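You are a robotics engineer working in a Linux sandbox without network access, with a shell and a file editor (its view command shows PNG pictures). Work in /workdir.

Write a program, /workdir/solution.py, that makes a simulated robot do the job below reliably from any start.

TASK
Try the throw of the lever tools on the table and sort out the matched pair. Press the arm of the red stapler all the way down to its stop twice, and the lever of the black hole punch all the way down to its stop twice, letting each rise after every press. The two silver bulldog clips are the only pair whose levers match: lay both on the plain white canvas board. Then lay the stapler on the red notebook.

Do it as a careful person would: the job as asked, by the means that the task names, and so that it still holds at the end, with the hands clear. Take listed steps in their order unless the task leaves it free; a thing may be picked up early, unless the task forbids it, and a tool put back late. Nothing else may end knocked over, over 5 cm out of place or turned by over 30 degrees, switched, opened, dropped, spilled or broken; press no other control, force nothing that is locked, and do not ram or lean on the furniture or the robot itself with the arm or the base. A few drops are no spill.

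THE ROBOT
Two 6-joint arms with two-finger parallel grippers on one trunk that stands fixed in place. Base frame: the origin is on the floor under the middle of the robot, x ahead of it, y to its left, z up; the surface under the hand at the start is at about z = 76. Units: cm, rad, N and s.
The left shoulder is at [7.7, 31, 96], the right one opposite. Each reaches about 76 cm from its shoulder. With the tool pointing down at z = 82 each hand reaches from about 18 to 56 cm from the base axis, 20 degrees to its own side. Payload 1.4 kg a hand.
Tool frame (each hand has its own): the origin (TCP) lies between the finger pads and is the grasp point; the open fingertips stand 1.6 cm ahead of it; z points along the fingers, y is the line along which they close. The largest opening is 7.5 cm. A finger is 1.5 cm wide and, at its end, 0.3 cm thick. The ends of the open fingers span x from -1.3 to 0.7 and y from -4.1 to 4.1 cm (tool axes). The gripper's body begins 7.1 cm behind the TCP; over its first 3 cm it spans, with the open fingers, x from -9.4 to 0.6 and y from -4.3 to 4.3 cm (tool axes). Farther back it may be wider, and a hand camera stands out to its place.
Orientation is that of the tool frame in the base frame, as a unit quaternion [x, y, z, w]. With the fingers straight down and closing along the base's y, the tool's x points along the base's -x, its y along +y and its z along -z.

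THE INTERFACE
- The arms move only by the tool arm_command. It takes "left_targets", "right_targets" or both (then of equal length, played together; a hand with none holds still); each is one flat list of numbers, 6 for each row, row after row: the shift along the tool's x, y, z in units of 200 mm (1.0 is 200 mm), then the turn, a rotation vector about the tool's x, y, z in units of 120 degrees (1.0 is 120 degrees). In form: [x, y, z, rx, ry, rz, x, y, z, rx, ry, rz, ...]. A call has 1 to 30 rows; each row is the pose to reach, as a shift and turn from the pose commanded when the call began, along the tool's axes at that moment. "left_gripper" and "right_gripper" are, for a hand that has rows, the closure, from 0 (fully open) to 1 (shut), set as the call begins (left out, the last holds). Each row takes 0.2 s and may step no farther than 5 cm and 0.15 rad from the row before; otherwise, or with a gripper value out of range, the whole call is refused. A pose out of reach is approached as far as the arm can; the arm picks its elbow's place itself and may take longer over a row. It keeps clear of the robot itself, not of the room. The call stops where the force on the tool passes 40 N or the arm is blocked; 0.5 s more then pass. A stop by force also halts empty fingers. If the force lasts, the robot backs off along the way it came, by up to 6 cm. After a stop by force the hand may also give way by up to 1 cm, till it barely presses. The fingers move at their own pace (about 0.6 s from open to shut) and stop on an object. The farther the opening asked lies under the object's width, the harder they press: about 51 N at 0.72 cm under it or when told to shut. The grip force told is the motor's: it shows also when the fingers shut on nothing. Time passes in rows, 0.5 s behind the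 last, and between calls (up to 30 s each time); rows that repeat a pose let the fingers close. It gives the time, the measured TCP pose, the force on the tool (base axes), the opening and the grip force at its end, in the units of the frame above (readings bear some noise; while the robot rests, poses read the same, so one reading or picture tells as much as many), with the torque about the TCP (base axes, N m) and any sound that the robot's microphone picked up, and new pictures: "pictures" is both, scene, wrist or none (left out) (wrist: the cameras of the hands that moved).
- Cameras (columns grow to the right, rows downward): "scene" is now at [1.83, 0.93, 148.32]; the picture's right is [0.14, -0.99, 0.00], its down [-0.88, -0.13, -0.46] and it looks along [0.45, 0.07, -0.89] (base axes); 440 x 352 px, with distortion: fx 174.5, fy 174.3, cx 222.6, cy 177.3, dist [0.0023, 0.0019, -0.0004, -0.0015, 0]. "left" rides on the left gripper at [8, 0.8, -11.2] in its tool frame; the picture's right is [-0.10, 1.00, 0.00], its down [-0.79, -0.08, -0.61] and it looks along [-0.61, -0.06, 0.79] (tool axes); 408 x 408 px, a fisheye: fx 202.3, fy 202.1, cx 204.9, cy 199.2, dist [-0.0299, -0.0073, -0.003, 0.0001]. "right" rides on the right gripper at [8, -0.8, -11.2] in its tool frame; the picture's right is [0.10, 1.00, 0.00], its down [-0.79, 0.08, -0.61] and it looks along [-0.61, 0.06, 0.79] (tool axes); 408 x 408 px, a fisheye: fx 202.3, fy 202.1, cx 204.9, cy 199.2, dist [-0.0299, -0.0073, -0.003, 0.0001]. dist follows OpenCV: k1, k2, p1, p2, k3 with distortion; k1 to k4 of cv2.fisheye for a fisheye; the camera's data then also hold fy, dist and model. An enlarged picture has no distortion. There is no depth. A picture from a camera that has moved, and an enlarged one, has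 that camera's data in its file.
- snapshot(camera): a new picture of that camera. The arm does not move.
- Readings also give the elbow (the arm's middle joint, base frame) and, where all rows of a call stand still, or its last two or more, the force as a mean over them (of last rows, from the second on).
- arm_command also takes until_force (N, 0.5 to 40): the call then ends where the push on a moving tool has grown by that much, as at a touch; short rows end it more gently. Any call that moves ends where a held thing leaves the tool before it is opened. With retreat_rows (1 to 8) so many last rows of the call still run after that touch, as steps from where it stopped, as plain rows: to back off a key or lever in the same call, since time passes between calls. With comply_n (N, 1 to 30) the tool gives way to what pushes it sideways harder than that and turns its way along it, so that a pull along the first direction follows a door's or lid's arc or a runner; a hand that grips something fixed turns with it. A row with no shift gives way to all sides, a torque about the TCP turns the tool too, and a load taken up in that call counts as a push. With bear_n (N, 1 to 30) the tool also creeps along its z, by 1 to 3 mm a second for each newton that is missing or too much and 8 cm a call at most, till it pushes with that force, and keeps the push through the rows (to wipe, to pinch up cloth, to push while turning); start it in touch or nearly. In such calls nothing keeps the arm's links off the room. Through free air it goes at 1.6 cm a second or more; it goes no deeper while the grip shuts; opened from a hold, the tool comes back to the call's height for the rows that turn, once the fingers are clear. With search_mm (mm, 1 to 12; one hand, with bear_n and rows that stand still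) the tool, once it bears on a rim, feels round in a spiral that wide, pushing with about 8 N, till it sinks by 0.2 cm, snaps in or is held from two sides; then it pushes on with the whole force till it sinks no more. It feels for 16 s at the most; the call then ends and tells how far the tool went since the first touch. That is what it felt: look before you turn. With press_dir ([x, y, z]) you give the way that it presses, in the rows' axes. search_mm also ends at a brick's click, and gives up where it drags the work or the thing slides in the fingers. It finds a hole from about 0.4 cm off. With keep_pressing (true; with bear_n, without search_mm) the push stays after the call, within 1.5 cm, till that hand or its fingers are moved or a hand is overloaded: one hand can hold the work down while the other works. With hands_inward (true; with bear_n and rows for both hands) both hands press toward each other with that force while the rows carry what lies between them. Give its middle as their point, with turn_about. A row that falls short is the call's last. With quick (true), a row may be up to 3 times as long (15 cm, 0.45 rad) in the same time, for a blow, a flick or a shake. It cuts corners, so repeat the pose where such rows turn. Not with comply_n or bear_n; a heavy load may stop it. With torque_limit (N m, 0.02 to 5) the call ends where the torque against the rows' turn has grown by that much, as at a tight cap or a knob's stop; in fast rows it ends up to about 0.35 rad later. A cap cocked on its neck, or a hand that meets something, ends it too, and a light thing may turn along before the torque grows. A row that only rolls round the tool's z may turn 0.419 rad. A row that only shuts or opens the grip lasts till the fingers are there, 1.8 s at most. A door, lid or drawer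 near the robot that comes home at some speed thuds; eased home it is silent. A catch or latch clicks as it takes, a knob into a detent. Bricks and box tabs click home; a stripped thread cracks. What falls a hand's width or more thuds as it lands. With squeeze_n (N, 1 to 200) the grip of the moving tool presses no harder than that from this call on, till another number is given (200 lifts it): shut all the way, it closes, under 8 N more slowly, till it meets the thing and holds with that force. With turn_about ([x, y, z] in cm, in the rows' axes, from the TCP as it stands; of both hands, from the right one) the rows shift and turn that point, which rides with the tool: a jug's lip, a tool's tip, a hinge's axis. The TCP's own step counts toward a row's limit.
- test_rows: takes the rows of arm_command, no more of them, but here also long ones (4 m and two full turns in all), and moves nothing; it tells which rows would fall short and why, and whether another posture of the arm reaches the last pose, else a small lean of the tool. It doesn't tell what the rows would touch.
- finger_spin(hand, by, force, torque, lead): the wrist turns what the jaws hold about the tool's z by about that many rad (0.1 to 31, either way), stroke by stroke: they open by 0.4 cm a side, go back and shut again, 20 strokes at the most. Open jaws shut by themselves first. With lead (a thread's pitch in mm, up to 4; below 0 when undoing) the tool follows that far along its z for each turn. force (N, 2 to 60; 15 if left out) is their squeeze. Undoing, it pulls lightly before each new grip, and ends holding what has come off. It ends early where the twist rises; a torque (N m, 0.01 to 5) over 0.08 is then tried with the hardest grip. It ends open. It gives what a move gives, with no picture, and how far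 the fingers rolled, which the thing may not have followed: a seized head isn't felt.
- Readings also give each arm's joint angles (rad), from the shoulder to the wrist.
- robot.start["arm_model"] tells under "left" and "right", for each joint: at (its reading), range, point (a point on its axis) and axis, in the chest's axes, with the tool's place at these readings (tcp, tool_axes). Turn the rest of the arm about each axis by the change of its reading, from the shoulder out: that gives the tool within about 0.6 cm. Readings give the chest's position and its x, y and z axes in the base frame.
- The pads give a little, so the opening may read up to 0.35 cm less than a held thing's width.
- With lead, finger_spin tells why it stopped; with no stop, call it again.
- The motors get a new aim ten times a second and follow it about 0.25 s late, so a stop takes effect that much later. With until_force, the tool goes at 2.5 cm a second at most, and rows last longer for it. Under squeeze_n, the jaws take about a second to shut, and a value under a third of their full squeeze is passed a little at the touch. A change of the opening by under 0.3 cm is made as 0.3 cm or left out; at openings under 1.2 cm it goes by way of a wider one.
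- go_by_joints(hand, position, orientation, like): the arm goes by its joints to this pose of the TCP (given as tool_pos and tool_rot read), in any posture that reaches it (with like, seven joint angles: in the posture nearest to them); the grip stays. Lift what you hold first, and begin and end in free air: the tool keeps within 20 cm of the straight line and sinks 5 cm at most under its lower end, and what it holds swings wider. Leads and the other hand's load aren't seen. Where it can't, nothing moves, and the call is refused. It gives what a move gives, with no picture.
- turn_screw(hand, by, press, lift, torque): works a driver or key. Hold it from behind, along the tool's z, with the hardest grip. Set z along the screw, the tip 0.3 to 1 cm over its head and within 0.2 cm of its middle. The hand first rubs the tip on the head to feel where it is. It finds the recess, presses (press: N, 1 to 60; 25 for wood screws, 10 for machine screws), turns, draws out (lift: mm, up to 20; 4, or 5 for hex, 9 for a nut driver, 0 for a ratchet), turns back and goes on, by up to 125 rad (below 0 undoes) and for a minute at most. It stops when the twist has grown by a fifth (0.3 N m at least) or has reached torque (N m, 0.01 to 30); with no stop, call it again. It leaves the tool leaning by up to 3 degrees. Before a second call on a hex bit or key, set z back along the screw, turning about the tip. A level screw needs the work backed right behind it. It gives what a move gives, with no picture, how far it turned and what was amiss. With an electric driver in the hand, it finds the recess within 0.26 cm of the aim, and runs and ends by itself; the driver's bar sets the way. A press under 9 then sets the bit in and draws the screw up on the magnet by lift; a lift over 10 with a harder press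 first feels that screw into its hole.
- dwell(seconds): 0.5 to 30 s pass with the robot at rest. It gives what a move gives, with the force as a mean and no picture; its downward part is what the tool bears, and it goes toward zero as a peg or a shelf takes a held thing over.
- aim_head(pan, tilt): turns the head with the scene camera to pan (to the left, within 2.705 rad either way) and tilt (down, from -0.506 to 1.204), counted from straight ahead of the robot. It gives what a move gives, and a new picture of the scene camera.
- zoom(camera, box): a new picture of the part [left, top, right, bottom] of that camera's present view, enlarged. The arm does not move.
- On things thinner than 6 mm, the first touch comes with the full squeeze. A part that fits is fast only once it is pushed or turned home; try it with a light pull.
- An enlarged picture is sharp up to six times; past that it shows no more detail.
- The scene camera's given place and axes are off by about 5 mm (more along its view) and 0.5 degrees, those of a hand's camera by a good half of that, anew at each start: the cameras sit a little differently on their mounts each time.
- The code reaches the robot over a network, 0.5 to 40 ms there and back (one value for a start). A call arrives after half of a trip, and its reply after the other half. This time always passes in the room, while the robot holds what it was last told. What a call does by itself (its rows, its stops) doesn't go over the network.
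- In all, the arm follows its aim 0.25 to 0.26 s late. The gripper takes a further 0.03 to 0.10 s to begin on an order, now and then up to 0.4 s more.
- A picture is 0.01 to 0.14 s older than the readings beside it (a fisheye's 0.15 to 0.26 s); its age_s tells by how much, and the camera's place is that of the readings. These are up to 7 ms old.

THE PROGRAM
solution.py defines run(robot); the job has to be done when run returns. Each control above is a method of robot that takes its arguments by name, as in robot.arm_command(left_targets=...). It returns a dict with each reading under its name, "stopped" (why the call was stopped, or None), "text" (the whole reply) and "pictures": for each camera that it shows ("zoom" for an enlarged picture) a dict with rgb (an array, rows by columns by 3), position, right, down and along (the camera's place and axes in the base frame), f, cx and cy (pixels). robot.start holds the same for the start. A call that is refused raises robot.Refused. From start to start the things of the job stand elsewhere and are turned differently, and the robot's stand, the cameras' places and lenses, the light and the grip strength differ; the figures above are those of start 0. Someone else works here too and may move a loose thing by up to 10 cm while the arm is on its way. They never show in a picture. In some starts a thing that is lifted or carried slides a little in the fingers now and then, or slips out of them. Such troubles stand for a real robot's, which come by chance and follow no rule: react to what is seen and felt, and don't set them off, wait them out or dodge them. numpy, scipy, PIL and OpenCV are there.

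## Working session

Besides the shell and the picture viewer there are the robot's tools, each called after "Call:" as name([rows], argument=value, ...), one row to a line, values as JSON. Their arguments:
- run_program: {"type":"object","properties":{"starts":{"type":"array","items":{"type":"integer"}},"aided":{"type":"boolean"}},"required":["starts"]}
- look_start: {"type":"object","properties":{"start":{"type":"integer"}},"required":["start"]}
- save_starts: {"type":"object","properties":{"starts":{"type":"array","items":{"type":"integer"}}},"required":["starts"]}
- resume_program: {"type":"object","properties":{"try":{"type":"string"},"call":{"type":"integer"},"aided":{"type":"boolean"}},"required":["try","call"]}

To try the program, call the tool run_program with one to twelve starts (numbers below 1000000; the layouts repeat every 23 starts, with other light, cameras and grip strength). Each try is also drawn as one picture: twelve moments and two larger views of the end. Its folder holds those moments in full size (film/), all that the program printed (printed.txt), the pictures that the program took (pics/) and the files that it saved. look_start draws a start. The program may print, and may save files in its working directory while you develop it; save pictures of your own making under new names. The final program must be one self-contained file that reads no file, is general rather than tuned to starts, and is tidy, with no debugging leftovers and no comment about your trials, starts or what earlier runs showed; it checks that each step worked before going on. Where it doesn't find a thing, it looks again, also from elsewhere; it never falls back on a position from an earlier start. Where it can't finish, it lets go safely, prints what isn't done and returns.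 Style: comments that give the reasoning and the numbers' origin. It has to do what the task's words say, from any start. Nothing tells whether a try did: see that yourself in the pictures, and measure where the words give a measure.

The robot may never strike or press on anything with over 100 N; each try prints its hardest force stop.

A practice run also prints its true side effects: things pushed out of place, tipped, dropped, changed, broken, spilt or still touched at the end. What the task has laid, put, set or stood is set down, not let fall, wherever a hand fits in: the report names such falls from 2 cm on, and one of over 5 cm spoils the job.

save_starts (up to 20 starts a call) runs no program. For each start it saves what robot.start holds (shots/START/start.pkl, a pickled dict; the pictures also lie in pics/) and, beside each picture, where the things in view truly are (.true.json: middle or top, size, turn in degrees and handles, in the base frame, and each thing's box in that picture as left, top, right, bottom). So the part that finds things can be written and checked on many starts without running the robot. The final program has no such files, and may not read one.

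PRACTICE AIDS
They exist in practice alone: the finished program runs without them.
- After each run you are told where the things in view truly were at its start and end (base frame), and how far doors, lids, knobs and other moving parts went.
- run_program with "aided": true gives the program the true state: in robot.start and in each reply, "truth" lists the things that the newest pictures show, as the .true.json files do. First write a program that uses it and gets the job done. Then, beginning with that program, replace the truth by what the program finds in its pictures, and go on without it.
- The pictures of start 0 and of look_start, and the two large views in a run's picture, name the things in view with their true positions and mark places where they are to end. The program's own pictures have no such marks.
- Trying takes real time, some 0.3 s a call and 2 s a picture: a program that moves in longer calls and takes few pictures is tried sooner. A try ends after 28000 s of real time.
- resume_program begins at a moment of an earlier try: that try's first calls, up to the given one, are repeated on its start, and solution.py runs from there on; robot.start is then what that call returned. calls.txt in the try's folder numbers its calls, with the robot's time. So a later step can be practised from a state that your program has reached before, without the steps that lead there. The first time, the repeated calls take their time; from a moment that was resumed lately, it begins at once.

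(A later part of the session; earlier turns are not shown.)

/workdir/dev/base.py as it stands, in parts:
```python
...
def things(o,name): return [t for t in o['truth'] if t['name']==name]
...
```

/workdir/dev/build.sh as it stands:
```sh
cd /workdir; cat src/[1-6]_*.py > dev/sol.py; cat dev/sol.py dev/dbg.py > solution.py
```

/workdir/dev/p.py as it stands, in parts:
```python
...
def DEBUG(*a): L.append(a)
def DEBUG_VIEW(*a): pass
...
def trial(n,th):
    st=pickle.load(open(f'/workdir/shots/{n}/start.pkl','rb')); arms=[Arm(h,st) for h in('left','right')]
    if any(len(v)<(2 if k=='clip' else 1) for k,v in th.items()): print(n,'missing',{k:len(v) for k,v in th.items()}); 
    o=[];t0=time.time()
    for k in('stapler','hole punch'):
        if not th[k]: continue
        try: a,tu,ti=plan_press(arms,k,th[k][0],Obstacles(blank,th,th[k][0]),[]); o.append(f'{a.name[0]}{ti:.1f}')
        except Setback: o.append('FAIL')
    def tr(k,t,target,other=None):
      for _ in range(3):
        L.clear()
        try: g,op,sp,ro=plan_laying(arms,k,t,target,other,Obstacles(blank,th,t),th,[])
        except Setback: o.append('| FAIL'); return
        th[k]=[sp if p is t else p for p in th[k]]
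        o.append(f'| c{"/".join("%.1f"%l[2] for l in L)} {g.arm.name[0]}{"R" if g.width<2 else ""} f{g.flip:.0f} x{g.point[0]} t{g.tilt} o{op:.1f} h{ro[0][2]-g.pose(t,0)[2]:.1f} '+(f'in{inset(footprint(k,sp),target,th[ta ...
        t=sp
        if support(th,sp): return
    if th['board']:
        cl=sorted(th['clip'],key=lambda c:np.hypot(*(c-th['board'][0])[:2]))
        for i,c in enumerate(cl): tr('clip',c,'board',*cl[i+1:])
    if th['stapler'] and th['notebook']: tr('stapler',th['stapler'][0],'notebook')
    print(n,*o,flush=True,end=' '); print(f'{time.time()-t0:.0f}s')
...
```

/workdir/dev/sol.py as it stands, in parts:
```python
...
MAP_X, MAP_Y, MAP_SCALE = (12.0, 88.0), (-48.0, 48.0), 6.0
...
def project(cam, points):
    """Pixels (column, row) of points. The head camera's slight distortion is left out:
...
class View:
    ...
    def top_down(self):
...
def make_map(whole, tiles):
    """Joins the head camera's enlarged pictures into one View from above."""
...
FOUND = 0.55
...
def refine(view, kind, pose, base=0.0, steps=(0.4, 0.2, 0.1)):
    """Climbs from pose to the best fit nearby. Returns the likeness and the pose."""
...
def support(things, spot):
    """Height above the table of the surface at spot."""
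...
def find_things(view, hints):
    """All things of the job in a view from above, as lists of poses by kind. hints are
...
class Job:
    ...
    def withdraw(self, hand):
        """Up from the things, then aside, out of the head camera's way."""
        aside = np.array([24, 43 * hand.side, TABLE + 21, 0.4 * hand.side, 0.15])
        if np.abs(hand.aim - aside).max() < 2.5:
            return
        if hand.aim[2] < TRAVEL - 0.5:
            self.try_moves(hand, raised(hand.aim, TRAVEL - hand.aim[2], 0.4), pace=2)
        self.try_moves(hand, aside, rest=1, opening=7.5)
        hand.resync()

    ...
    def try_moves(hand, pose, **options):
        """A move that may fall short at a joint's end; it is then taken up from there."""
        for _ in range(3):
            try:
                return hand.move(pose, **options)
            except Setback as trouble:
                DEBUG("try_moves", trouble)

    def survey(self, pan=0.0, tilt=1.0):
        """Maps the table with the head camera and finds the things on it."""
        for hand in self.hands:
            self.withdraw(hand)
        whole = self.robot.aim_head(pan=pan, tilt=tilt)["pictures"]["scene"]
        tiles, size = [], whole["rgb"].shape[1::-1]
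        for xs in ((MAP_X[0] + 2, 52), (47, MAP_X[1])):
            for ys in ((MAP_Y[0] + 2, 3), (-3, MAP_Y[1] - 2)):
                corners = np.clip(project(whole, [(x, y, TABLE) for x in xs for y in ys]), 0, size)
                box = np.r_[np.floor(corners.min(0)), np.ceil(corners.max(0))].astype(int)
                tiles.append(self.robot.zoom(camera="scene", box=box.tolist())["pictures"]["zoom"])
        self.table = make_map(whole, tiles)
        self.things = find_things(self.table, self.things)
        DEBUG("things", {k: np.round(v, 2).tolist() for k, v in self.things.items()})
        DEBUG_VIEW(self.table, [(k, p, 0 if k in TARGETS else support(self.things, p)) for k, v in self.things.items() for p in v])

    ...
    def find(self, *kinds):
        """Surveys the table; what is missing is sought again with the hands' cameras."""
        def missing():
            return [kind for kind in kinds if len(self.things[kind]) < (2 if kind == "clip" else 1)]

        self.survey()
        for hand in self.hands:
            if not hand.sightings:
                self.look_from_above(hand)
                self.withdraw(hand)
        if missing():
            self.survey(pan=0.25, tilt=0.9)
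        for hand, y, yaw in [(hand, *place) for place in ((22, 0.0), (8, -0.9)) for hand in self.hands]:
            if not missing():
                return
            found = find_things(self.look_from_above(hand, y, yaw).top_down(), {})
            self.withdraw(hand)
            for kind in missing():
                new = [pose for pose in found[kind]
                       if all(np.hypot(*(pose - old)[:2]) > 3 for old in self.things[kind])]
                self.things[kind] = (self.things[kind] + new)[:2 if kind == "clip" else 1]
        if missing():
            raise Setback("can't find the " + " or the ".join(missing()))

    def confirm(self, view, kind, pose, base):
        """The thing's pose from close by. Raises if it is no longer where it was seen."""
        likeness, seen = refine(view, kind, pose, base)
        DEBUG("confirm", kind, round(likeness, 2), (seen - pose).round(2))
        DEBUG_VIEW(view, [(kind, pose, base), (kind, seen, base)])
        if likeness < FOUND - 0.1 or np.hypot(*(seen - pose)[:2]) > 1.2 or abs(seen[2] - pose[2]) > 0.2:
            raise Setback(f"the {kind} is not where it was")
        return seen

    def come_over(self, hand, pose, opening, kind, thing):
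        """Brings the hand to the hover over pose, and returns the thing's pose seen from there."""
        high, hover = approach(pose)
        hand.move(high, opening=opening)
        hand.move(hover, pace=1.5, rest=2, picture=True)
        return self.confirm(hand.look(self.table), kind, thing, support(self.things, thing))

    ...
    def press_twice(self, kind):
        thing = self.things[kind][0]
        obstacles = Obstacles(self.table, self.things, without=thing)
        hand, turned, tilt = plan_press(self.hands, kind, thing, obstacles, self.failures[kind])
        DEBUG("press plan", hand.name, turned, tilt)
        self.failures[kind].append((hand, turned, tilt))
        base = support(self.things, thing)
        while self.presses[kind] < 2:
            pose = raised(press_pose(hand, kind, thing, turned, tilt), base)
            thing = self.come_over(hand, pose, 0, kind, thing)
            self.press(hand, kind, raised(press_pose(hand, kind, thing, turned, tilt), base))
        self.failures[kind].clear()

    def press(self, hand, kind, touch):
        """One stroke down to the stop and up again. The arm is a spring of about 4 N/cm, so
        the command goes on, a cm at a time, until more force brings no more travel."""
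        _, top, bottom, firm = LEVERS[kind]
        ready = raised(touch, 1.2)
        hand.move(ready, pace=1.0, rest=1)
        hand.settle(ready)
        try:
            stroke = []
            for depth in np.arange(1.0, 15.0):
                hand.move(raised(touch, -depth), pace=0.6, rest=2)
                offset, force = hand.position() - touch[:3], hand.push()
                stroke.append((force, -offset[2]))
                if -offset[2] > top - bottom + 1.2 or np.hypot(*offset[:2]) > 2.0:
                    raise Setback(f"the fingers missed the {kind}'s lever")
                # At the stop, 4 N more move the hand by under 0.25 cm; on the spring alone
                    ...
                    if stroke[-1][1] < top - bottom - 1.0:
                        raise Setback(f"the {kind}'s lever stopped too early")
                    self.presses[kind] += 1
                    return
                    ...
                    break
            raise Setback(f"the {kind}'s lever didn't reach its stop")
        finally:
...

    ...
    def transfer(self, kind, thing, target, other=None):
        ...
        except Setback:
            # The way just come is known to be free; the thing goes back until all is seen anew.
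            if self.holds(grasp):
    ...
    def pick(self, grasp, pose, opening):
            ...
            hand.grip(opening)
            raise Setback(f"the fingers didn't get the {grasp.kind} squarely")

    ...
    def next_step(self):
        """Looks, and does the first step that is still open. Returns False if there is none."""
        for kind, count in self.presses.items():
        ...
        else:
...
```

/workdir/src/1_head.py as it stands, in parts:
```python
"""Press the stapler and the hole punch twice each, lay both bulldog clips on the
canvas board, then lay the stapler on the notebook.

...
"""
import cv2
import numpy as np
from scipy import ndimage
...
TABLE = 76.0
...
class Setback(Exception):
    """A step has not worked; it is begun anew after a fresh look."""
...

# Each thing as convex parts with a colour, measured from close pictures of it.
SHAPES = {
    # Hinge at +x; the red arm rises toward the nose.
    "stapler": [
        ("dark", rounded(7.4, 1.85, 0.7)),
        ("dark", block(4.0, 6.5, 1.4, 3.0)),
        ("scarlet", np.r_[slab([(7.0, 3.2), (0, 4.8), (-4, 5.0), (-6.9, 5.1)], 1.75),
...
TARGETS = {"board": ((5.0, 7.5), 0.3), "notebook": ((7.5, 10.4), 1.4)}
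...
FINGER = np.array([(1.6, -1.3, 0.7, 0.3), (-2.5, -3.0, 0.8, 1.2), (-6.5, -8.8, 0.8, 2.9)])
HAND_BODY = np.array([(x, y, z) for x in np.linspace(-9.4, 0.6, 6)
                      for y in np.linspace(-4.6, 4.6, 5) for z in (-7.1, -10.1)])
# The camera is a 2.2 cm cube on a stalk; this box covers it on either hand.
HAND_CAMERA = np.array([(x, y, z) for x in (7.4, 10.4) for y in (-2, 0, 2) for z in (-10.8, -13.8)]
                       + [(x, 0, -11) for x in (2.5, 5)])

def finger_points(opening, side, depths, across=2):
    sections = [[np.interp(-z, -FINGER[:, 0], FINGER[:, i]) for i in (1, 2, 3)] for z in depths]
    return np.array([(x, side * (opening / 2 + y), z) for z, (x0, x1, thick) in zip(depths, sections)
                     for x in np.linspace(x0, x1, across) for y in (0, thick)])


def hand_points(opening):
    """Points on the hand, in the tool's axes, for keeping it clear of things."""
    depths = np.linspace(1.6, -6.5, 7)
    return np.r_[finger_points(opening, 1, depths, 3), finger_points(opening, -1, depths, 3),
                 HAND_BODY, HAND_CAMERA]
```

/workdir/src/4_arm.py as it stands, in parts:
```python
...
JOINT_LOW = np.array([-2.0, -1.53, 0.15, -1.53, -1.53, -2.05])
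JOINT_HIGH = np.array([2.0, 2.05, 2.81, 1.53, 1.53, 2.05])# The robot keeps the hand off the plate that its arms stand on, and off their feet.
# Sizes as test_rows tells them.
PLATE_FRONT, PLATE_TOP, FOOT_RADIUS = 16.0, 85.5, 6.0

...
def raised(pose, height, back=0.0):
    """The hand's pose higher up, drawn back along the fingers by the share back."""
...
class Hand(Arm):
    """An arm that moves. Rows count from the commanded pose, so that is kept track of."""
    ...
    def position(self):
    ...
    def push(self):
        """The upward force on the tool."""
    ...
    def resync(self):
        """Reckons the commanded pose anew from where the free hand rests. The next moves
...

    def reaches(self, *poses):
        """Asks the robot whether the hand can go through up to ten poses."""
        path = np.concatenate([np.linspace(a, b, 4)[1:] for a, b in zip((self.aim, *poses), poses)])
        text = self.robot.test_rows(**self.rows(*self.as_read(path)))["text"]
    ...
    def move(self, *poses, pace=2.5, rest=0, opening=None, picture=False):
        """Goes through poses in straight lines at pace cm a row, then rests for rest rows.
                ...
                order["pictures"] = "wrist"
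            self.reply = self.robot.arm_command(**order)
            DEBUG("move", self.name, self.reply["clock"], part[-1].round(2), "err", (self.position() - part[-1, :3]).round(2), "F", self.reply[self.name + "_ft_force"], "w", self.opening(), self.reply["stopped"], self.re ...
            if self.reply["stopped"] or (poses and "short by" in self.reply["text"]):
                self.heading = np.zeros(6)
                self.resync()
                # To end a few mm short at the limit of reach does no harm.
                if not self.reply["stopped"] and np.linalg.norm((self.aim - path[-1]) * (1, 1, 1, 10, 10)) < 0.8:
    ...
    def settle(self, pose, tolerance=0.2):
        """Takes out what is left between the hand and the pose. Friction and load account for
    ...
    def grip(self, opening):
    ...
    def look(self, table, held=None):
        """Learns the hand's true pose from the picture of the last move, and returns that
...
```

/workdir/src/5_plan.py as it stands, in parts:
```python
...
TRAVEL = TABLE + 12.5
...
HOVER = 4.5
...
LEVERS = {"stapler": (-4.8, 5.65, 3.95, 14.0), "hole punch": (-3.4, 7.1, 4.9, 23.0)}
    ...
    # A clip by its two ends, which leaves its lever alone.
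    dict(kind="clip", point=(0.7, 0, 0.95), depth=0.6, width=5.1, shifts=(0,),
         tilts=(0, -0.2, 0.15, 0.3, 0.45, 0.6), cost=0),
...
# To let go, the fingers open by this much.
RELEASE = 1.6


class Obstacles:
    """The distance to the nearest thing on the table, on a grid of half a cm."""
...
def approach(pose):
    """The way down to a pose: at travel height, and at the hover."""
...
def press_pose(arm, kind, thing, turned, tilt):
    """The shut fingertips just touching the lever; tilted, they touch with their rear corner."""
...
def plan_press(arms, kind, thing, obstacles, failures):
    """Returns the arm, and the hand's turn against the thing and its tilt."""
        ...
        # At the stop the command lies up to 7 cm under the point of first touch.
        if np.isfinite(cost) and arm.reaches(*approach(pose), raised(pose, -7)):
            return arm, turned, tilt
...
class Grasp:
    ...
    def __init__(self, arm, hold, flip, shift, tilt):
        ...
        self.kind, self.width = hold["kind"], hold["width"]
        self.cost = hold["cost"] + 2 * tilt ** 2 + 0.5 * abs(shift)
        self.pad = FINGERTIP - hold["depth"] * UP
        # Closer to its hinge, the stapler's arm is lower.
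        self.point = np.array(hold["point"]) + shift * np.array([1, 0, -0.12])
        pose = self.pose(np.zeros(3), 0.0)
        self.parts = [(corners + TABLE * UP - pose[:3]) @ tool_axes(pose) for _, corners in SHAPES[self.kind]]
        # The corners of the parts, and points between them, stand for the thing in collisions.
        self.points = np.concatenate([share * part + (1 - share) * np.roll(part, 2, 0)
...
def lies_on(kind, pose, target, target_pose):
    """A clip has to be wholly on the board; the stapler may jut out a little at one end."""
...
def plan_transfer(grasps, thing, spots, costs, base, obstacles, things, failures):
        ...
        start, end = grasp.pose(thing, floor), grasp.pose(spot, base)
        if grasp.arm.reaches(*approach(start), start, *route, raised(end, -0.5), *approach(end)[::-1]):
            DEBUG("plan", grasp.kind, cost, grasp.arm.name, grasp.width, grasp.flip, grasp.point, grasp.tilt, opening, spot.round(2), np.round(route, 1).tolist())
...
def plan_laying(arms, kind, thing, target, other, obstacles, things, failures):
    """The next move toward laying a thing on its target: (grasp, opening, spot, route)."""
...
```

```bash
cd /workdir; python3 - <<'E'
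import re
def sub(f,a,b,n=1):
    s=open(f).read(); assert s.count(a)>=1,(f,a); open(f,'w').write(s.replace(a,b) if n==0 else s.replace(a,b,n))
h='src/1_head.py'
sub(h,'''HAND_BODY = np.array([(x, y, z) for x in np.linspace(-9.4, 0.6, 6)
                      for y in np.linspace(-4.6, 4.6, 5) for z in (-7.1, -10.1)])''',
'''HAND_BODY = np.array([(x, y, -7.1) for x in np.linspace(-9.4, 0.6, 9) for y in np.linspace(-4.6, 4.6, 5)]
                     + [(x, y, -10.1) for x in (-9.4, 0.6) for y in (-4.6, 0, 4.6)])''')
sub(h,'''def finger_points(opening, side, depths, across=2):
    sections = [[np.interp(-z, -FINGER[:, 0], FINGER[:, i]) for i in (1, 2, 3)] for z in depths]
    return np.array([(x, side * (opening / 2 + y), z) for z, (x0, x1, thick) in zip(depths, sections)
                     for x in np.linspace(x0, x1, across) for y in (0, thick)])


def hand_points(opening):
    """Points on the hand, in the tool's axes, for keeping it clear of things."""
    depths = np.linspace(1.6, -6.5, 7)
    return np.r_[finger_points(opening, 1, depths, 3), finger_points(opening, -1, depths, 3),
                 HAND_BODY, HAND_CAMERA]
''','''def finger_points(opening, side, depths, shares=(0, 1)):
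    """Points on both faces of a finger; share 0 is its slanted back, 1 its edge by the camera."""
    sections = [[np.interp(-z, -FINGER[:, 0], FINGER[:, i]) for i in (1, 2, 3)] for z in depths]
    return np.array([(x0 + share * (x1 - x0), side * (opening / 2 + y), z)
                     for z, (x0, x1, thick) in zip(depths, sections) for share in shares for y in (0, thick)])


@lru_cache
def hand_points(opening):
    """Points on the hand, in the tool's axes, for keeping it clear of things. On the fingers'
    backs they are 0.6 cm apart, so that the edge of a lever can't pass between them."""
    back = np.r_[np.linspace(1.6, -2.5, 7), np.linspace(-2.85, -6.5, 12)]
    fingers = [finger_points(opening, side, depths, shares) for side in (-1, 1)
               for depths, shares in ((back, (0,)), (np.linspace(1.6, -6.5, 7), (0.5, 1)))]
    return np.concatenate([*fingers, HAND_BODY, HAND_CAMERA])
''')
sub(h,'import cv2\n','from contextlib import suppress\nfrom functools import lru_cache\n\nimport cv2\n')
a='src/4_arm.py'
sub(a,"2.05])# The robot","2.05])\n\n# The robot")
sub(a,'''    def reaches(self, *poses):
        """Asks the robot whether the hand can go through up to ten poses."""
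''','''    def reaches(self, opening, *poses):
        """Asks the robot whether the hand can go through up to ten poses. Its answer holds
        for the fingers as they are, so they are set first."""
        if abs(self.opening() - opening) > 0.3:
            self.grip(opening)
''')
sub(a,'''            self.reply = self.robot.arm_command(**order)
''','''            try:
                self.reply = self.robot.arm_command(**order)
            except self.robot.Refused as reason:
                self.resync()
                raise Setback(f"the {self.name} arm refused a move: {reason}") from None
''')
p='src/5_plan.py'
sub(p,'arm.reaches(*approach(pose), raised','arm.reaches(0, *approach(pose), raised')
sub(p,'grasp.arm.reaches(*approach(start)','grasp.arm.reaches(opening, *approach(start)')
sub(p,'point=(0.7, 0, 0.95), depth=0.6, width=5.1, shifts=(0,),','point=(0.8, 0, 1.1), depth=0.6, width=5.1, shifts=(0, 0.8, -0.6),')
sub(p,'''        self.point = np.array(hold["point"]) + shift * np.array([1, 0, -0.12])
''','''        self.point = np.array(hold["point"]) + shift * np.array([1, 0, -0.12])
        # The fingertips' lower corner stays 0.5 cm up, or it would drag the board along.
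        self.point[2] = max(self.point[2], 0.5 + hold["depth"] * np.cos(tilt) + abs(np.sin(tilt)))
''')
sub(p,'self.cost = hold["cost"] + 2 * tilt ** 2 + 0.5 * abs(shift)','self.cost = hold["cost"] + 2 * tilt ** 2 + (0.5 if self.kind == "stapler" else 1.2) * abs(shift)')
E
cat > src/6_job.py <<'E'
# ---------------------------------------------------------------- the job

# The upward force at which a thing counts as set down. Going down, friction alone reads up
# to 3.5 N; the stapler's weight takes 2.5 N off that. It takes 15 N to work it by this grip.
TOUCH = {"clip": 4.5, "stapler": 2.5}


class Job:
    def __init__(self, robot):
        self.robot = robot
        self.hands = [Hand(name, robot) for name in ("left", "right")]
        self.table, self.things = None, {}
        self.presses = {"stapler": 0, "hole punch": 0}
        self.laid = {"clip": 0, "stapler": 0}
        # The ways in which each kind of thing has been taken on without success.
        self.failures = {kind: [] for kind in SHAPES}

    # -- looking

    def withdraw(self, hand):
        """Up from the things, then aside, out of the head camera's way."""
        aside = np.array([24, 43 * hand.side, TABLE + 21, 0.4 * hand.side, 0.15])
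        if np.abs(hand.aim - aside).max() < 2.5:
            return
        if hand.aim[2] < TRAVEL - 0.5:
            self.try_moves(hand, raised(hand.aim, TRAVEL - hand.aim[2], 0.4), pace=2)
        self.try_moves(hand, aside, rest=1, opening=7.5)
        hand.resync()

    @staticmethod
    def try_moves(hand, pose, **options):
        """A move that may fall short at a joint's end; it is then taken up from there."""
        for _ in range(3):
            with suppress(Setback):
                return hand.move(pose, **options)

    def survey(self, pan=0.0, tilt=1.0):
        """Maps the table with the head camera and finds the things on it."""
        for hand in self.hands:
            self.withdraw(hand)
        whole = self.robot.aim_head(pan=pan, tilt=tilt)["pictures"]["scene"]
        tiles, size = [], whole["rgb"].shape[1::-1]
        for xs in ((MAP_X[0] + 2, 52), (47, MAP_X[1])):
            for ys in ((MAP_Y[0] + 2, 3), (-3, MAP_Y[1] - 2)):
                corners = np.clip(project(whole, [(x, y, TABLE) for x in xs for y in ys]), 0, size)
                box = np.r_[np.floor(corners.min(0)), np.ceil(corners.max(0))].astype(int)
                tiles.append(self.robot.zoom(camera="scene", box=box.tolist())["pictures"]["zoom"])
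        self.table = make_map(whole, tiles)
        self.things = find_things(self.table, self.things)
        DEBUG("things", {k: np.round(v, 2).tolist() for k, v in self.things.items()})
        DEBUG_VIEW(self.table, [(k, p, 0 if k in TARGETS else support(self.things, p)) for k, v in self.things.items() for p in v])

    def look_from_above(self, hand, y=12.0, yaw=0.0):
        hand.move(np.array([36, y * hand.side, TABLE + 16, yaw * hand.side, 0.1]), rest=2, opening=7.5, picture=True)
        return hand.look(self.table)

    def find(self, *kinds):
        """Surveys the table; what is missing is sought again with the hands' cameras."""
        def missing():
            return [kind for kind in kinds if len(self.things[kind]) < (2 if kind == "clip" else 1)]

        self.survey()
        for hand in self.hands:
            if not hand.sightings:
                self.look_from_above(hand)
                self.withdraw(hand)
        if missing():
            self.survey(pan=0.25, tilt=0.9)
        for hand, y, yaw in [(hand, *place) for place in ((22, 0.0), (8, -0.9)) for hand in self.hands]:
            if not missing():
                return
            found = find_things(self.look_from_above(hand, y, yaw).top_down(), {})
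            self.withdraw(hand)
            for kind in missing():
                new = [pose for pose in found[kind]
                       if all(np.hypot(*(pose - old)[:2]) > 3 for old in self.things[kind])]
                self.things[kind] = (self.things[kind] + new)[:2 if kind == "clip" else 1]
        if missing():
            raise Setback("can't find the " + " or the ".join(missing()))

    def confirm(self, view, kind, pose, base):
        """The thing's pose from close by. Raises if it is no longer where it was seen."""
        likeness, seen = refine(view, kind, pose, base)
        DEBUG("confirm", kind, round(likeness, 2), (seen - pose).round(2))
        DEBUG_VIEW(view, [(kind, pose, base), (kind, seen, base)])
        if likeness < FOUND - 0.1 or np.hypot(*(seen - pose)[:2]) > 1.2 or abs(seen[2] - pose[2]) > 0.2:
            raise Setback(f"the {kind} is not where it was")
        return seen

    def come_over(self, hand, pose, opening, kind, thing):
        """Brings the hand to the hover over pose, and returns the thing's pose seen from there."""
        high, hover = approach(pose)
        hand.move(high, opening=opening)
        hand.move(hover, pace=1.5, rest=2, picture=True)
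        return self.confirm(hand.look(self.table), kind, thing, support(self.things, thing))

    # -- pressing

    def press_twice(self, kind):
        thing = self.things[kind][0]
        obstacles = Obstacles(self.table, self.things, without=thing)
        hand, turned, tilt = plan_press(self.hands, kind, thing, obstacles, self.failures[kind])
        DEBUG("press plan", hand.name, turned, tilt)
        self.failures[kind].append((hand, turned, tilt))
        base = support(self.things, thing)
        while self.presses[kind] < 2:
            pose = raised(press_pose(hand, kind, thing, turned, tilt), base)
            thing = self.come_over(hand, pose, 0, kind, thing)
            self.press(hand, kind, raised(press_pose(hand, kind, thing, turned, tilt), base))
        self.failures[kind].clear()

    def press(self, hand, kind, touch):
        """One stroke down to the stop and up again. The arm is a spring of about 4 N/cm, so
        the command goes on, a cm at a time, until more force brings no more travel."""
        _, top, bottom, firm = LEVERS[kind]
        ready = raised(touch, 1.2)
        hand.move(ready, pace=1.0, rest=1)
        hand.settle(ready)
        try:
            stroke = []
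            for depth in np.arange(1.0, 15.0):
                hand.move(raised(touch, -depth), pace=0.6, rest=2)
                offset, force = hand.position() - touch[:3], hand.push()
                stroke.append((force, -offset[2]))
                if -offset[2] > top - bottom + 1.2 or np.hypot(*offset[:2]) > 2.0:
                    raise Setback(f"the fingers missed the {kind}'s lever")
                # At the stop, 4 N more move the hand by under 0.25 cm; on the spring alone
                # they move it by 0.7 cm or more.
                lighter = [travel for push, travel in stroke if push < force - 4]
                if force > firm and lighter and stroke[-1][1] - lighter[-1] < 0.35:
                    DEBUG("stroke", np.round(stroke, 2).tolist())
                    if stroke[-1][1] < top - bottom - 1.0:
                        raise Setback(f"the {kind}'s lever stopped too early")
                    self.presses[kind] += 1
                    return
                if force > 33:
                    break
            raise Setback(f"the {kind}'s lever didn't reach its stop")
        finally:
            # Slowly up and off the lever, which rises under the fingers.
            hand.move(raised(touch, 2.0), pace=1.2, rest=2)

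    # -- carrying

    def transfer(self, kind, thing, target, other=None):
        obstacles = Obstacles(self.table, self.things, without=thing)
        grasp, opening, spot, route = plan_laying(self.hands, kind, thing, target, other, obstacles,
                                                  self.things, self.failures[kind])
        base = support(self.things, spot)
        hand, floor = grasp.arm, support(self.things, thing)
        self.failures[kind].append((hand, grasp.flip, grasp.tilt))
        seen = self.come_over(hand, grasp.pose(thing, floor), opening, kind, thing)
        start, end = grasp.pose(seen, floor), grasp.pose(spot, base)
        self.pick(grasp, start, opening)
        lifted, middle, over = raised(start, route[0][2] - start[2]), *route[1:]
        try:
            hand.move(lifted, pace=1.0, rest=1)
            hand.settle(lifted, 0.4)
            hand.move(middle, over, pace=1.8, rest=2, picture=True)
            if hand.opening() < EMPTY:
                raise Setback(f"the {kind} has slipped out")
            view = hand.look(self.table, grasp.parts)
            if base:
                self.confirm(view, target, self.things[target][0], 0.0)
            hand.move(over, rest=1)
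            hand.settle(over, 0.3)
        except Setback:
            self.put_back(grasp, start, lifted, middle, over)
            raise
        self.set_down(grasp, end)
        self.failures[kind].clear()
        self.things[kind] = [spot if pose is thing else pose for pose in self.things[kind]]

    def pick(self, grasp, pose, opening):
        hand = grasp.arm
        # The last correction sideways is made before the fingers are beside the thing.
        near = raised(pose, 2.2, 0.4)
        hand.move(near, pace=1.0, rest=1)
        hand.settle(near, 0.25)
        hand.move(pose, pace=0.7, rest=1)
        hand.settle(pose, 0.3)
        hand.grip(0)
        DEBUG("gripped", hand.opening())
        if abs(hand.opening() - grasp.width) > 0.7:
            hand.grip(opening)
            raise Setback(f"the fingers didn't get the {grasp.kind} squarely")

    def put_back(self, grasp, start, lifted, middle, over):
        """The way just come is known to be free; the thing goes back until all is seen anew."""
        hand = grasp.arm
        if hand.opening() > EMPTY and np.hypot(*(hand.aim - over)[:2]) < np.hypot(*(middle - over)[:2]):
            self.try_moves(hand, middle, pace=1.8)
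        if hand.opening() > EMPTY:
            self.try_moves(hand, lifted, pace=1.8, rest=1)
        if hand.opening() > EMPTY:
            self.set_down(grasp, start)
        else:
            # A thin wire might still be between the fingers; it mustn't be taken up high.
            hand.grip(RELEASE)

    @staticmethod
    def set_down(grasp, pose):
        """The thing may have slid down in the fingers, so the hand goes down by feel. Should
        the arm stop on the way, that is a touch too."""
        hand = grasp.arm
        with suppress(Setback):
            for height in np.arange(hand.aim[2] - pose[2] - 0.5, -3.0, -0.5):
                hand.move(raised(pose, height), pace=0.6, rest=2)
                if hand.push() > TOUCH[grasp.kind] or hand.position()[2] < pose[2] - 0.3:
                    break
        hand.grip(grasp.width + RELEASE)
        hand.resync()
        hand.move(raised(hand.aim, HOVER, 0.4), pace=1.0)

    # -- the order of the steps

    def next_step(self):
        """Looks, and does the first step that is still open. Returns False if there is none."""
        for kind, count in self.presses.items():
            if count < 2:
                self.find(*self.presses)
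                self.press_twice(kind)
                return True
        self.find(*SHAPES)
        board, notebook, stapler = (self.things[kind][0] for kind in ("board", "notebook", "stapler"))
        loose = [clip for clip in self.things["clip"] if not lies_on("clip", clip, "board", board)]
        self.laid = {"clip": 2 - len(loose), "stapler": int(lies_on("stapler", stapler, "notebook", notebook))}
        if loose:
            # The nearer clip first, which frees the way for the other; after two failures, the other.
            loose.sort(key=lambda clip: np.hypot(*(clip - board)[:2]), reverse=len(self.failures["clip"]) % 4 > 1)
            self.transfer("clip", loose[0], "board", *loose[1:])
        elif not self.laid["stapler"]:
            self.transfer("stapler", stapler, "notebook")
        else:
            return False
        return True

    def undone(self):
        return ([f"the {kind} was pressed {count} of 2 times" for kind, count in self.presses.items() if count < 2]
                + [f"{self.laid['clip']} of 2 clips seen on the board"] * (self.laid["clip"] < 2)
                + ["the stapler was not seen on the notebook"] * (not self.laid["stapler"]))


def run(robot):
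    job = Job(robot)
    # The job takes five steps and a last look, or a few more where a thing is taken anew.
    # The rest is for steps that have to be repeated.
    for _ in range(18):
        try:
            if not job.next_step():
                print("Done: both levers pressed twice, both clips on the board, the stapler on the notebook.")
                return
        except (Setback, robot.Refused) as trouble:
            print("Setback:", trouble)
            DEBUG("SETBACK", trouble)
    for hand in job.hands:
        job.withdraw(hand)
    print("Not done:", "; ".join(job.undone()))
E
python3 - <<'E'
s=open('/workdir/src/5_plan.py').read()
s=s.replace('''RELEASE = 1.6
''','''RELEASE = 1.6
# Fingers that are closer than this hold nothing.
EMPTY = 0.4
''');open('/workdir/src/5_plan.py','w').write(s)
E
sh dev/build.sh; export OMP_NUM_THREADS=1; (python3 dev/p.py 0 1 2 3 4 5 6 7 8 9 10 11 > /tmp/p1.txt &  python3 dev/p.py 12 13 14 15 16 17 18 19 20 21 22 > /tmp/p2.txt; wait); cat /tmp/p1.txt /tmp/p2.txt
```

```text
0 l0.0 r0.0 | c0.7 l f0 x0.8 t0 o7.5 h2.2 in1.4 | c0.9 r f0 x0.8 t0.15 o7.5 h2.2 in2.0 | c3.1 l f3 x0.5 t0.87 o7.5 h4.0 in2.4 3s
1 l0.0 r0.0 | c4.7 r f3 x1.6 t0.15 o7.5 h2.2 in1.4 | c6.8 l f0 x0.20000000000000007 t0.6 o6.1 h2.2 in2.0 | c2.0 r f3 x0.5 t0.5 o7.5 h4.0 in2.4 3s
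2 l0.0 r0.0 | c0.9 r f3 x0.8 t0.3 o7.5 h2.2 in2.0 | c1.3 l f0 x0.8 t0.3 o7.5 h2.2 in2.2 | c4.5 r f3 x0.5 t0.87 o7.5 h4.6 in1.7 3s
3 l0.0 r0.0 | c0.7 r f3 x0.8 t0 o7.5 h2.2 in2.0 | c1.8 r f0 x0.8 t0.3 o7.5 h3.2 in2.2 | c2.5 r f0 x0.5 t0.72 o7.5 h4.0 in2.4 3s
4 l0.0 r0.0 | c0.9 l f0 x0.8 t0.3 o7.5 h2.2 in2.0 | c1.5 r f3 x0.8 t0.45 o7.5 h2.2 in2.2 | c4.9 r f0 x0.5 t0.72 o7.5 h4.0 in0.5 3s
5 l0.0 r0.5 | c1.0 r f0 x0.8 t0.3 o7.5 h2.2 in2.0 | c1.3 r f0 x0.8 t0.15 o7.5 h2.2 in2.2 | c5.0 l f3 x0.5 t0 o7.5 h4.0 RELAY[41.   10.    3.14] | c5.6 r f3 x3.5 t0.87 o7.5 h4.0 in1.7 6s
6 l0.0 r0.0 | c0.8 l f0 x0.8 t0.15 o7.5 h2.2 in1.4 | c1.1 r f0 x0.8 t0.15 o7.5 h2.2 in2.0 | c3.7 l f3 x0.5 t0.72 o7.5 h4.0 in1.7 3s
7 l0.0 r0.0 | c0.7 l f3 x0.8 t0 o7.5 h2.2 in2.0 | c1.1 l f3 x0.8 t0.15 o7.5 h2.2 in2.4 | c2.4 l f3 x0.5 t0.72 o7.5 h4.0 in2.4 3s
8 l0.0 r0.0 | c0.8 l f3 x0.8 t0 o7.5 h2.2 in1.4 | c0.9 r f3 x0.8 t0 o7.5 h2.2 in2.0 | c2.4 l f0 x0.5 t0.72 o7.5 h4.0 in2.6 3s
9 l0.0 r0.0 | c0.8 l f3 x0.8 t0 o7.5 h2.2 in2.0 | c1.1 r f0 x0.8 t0.3 o7.5 h2.2 in2.4 | c6.8 l f0 x-2.5 t0.87 o7.5 h4.0 in0.5 3s
10 l0.0 r0.0 | c0.7 l f3 x0.8 t0 o7.5 h2.2 in2.0 | c1.3 r f3 x0.8 t0.15 o7.5 h2.2 in2.2 | c2.3 r f3 x0.5 t0.62 o7.5 h4.0 in2.4 3s
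11 l0.0 r0.0 | c7.7 lR f3 x-0.6 t0.2 o3.3 h2.2 in2.0 | c1.7 r f0 x0.8 t0.15 o7.5 h3.2 in2.5 | c2.9 l f0 x0.5 t0.72 o7.5 h4.6 in2.4 3s
12 l0.0 r0.0 | c0.8 l f3 x0.8 t0 o7.5 h2.2 in2.0 | c3.9 l f3 x0.8 t0.45 o7.5 h3.2 in1.4 | c3.4 l f0 x0.5 t0.87 o7.5 h4.0 in1.7 4s
13 l0.0 r0.0 | c1.1 r f3 x0.8 t0.15 o7.5 h2.2 in2.0 | c1.6 l f0 x0.8 t0.3 o7.5 h3.2 in2.2 | c2.8 r f0 x0.5 t0.72 o7.5 h4.0 in2.2 4s
14 l0.0 r0.0 | c1.3 r f0 x0.8 t0.15 o7.5 h2.2 in2.0 | c1.0 r f3 x0.8 t0 o7.5 h2.2 in2.0 | c7.1 l f0 x-2.5 t0.87 o7.5 h4.0 in0.7 3s
15 l0.0 r0.0 | c1.0 l f3 x0.8 t0.3 o7.5 h2.2 in2.0 | c4.2 r f3 x0.20000000000000007 t-0.2 o6.7 h4.5 in2.2 | c2.8 r f0 x0.5 t0.8 o7.5 h4.0 in2.6 3s
16 l0.0 r0.0 | c0.7 r f3 x0.8 t0 o7.5 h2.2 in2.0 | c1.6 r f0 x0.8 t0.15 o7.5 h3.2 in2.2 | c6.0 l f0 x-1.0 t0.87 o7.5 h4.0 in0.5 3s
17 l0.0 r0.0 | c0.7 r f3 x0.8 t0 o7.5 h2.2 in2.0 | c1.0 l f3 x0.8 t0.15 o7.5 h2.2 in2.2 | c2.6 l f0 x0.5 t0.72 o7.5 h4.0 in2.4 3s
18 l0.0 r0.0 | c2.8 l f0 x0.8 t0.6 o6.7 h2.2 in2.0 | c1.0 l f3 x0.8 t0.15 o7.5 h2.2 in2.2 | c14.0/6.8 l f3 x0.5 t0 o7.5 h4.0 RELAY[48.5  17.5   1.57] | c6.9 l f3 x3.5 t0.87 o7.5 h4.0 in0.5 7s
19 l0.0 r0.0 | c0.8 r f3 x0.8 t0.15 o7.5 h2.2 in2.0 | c2.0 r f0 x0.8 t0.3 o7.5 h2.2 in2.2 | c3.4 r f0 x0.5 t0.87 o7.5 h4.6 in2.4 4s
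20 l0.0 r0.0 | c0.8 r f0 x0.8 t0 o7.5 h2.2 in2.0 | c4.8 l f0 x0.8 t0 o7.5 h4.5 in0.7 | c4.7 l f0 x0.5 t0.8 o7.5 h4.0 in1.1 4s
21 l0.0 r0.0 | c1.0 l f0 x0.8 t0 o7.5 h2.2 in2.0 | c2.3 l f3 x0.8 t0.45 o7.5 h2.2 in2.2 | c2.7 l f0 x0.5 t0.8 o7.5 h4.0 in2.4 3s
22 l0.0 r0.0 | c0.7 r f3 x0.8 t0 o7.5 h2.2 in2.0 | c4.4 r f3 x1.6 t0.15 o6.7 h2.2 in2.4 | c2.3 l f3 x0.5 t0.5 o7.5 h4.0 in2.3 3s
```

```bash
cd /workdir; cat > dev/s.py <<'E'
# compact summary of run logs
import sys,re,glob,ast,numpy as np
for d in [x for a in sys.argv[1:] for x in sorted(glob.glob('/workdir/runs/'+a))]:
    o=[];pend=[]
    for l in open(d+'/log.txt'):
        n,k,*r=l.split(' ',2); r=r[0].strip() if r else ''
        if k=='confirm':
            m=re.match(r'(.*?) (-?[\d.]+) \[(.*)\]',r); v=np.array(m[3].split(),float)
            o.append(f'{m[1][:2]}{m[2]}'+(f'({np.hypot(*v[:2]):.1f})' if np.hypot(*v[:2])>.35 else ''))
        elif k=='register' and 'None' in r: o.append('NOREG')
        elif k=='stroke': s=ast.literal_eval(r); o.append(f'P{s[-1][0]:.0f}N/{s[-1][1]:.1f}'+('t' if th else '')); th=0
        elif k=='plan': w=r.split(); o.append(f'\n   {n}:{w[0][:2]} c{float(w[1]):.1f}{w[2][0]}'+('R' if w[3]=='1.7' else '')+' t'+re.search(r'\] (\S+)',r)[1])
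        elif k=='gripped': o.append('w'+r)
        elif k=='SETBACK': o.append(f'[{n}: {r}]')
        elif k=='test_rows' and 'short' in r: o.append('short')
        elif k=='press': th=0
        elif k=='move':
            m=re.search(r' w \S+ (.*)',r)[1]
            if 'thud' in m: th=1
            if not re.match(r'None (thud)? ?\[\]',m): o.append(f'<{n}:{m[:110]}>')
    print(d.split('/')[-1],*o)
E
python3 dev/s.py '013_start5' '010_start18'
```

```text
013_start5 st0.87 P15N/1.7t st0.88 P15N/1.7t ho0.84 P24N/2.1t ho0.82 P24N/2.1t 
   73:cl c1.0r t0.3 cl0.69 w4.96 bo0.79 
   97:cl c1.4r t0.15 cl0.63 w4.99 bo0.82 
   120:st c5.1l t0 st0.84 w3.47 
   150:st c5.7r t0.87 st0.63(0.5) w3.44 no0.82(0.8)Traceback (most recent call last):
  File "/workdir/dev/s.py", line 12, in <module>
    elif k=='plan': w=r.split(); o.append(f'\n   {n}:{w[0][:2]} c{float(w[1]):.1f}{w[2][0]}'+('R' if w[3]=='1.7' else '')+' t'+re.search(r'\] (\S+)',r)[1])
                                                                                                                               ~~~~~~~~~~~~~~~~~~~~~~~~^^^
TypeError: 'NoneType' object is not subscriptable
```

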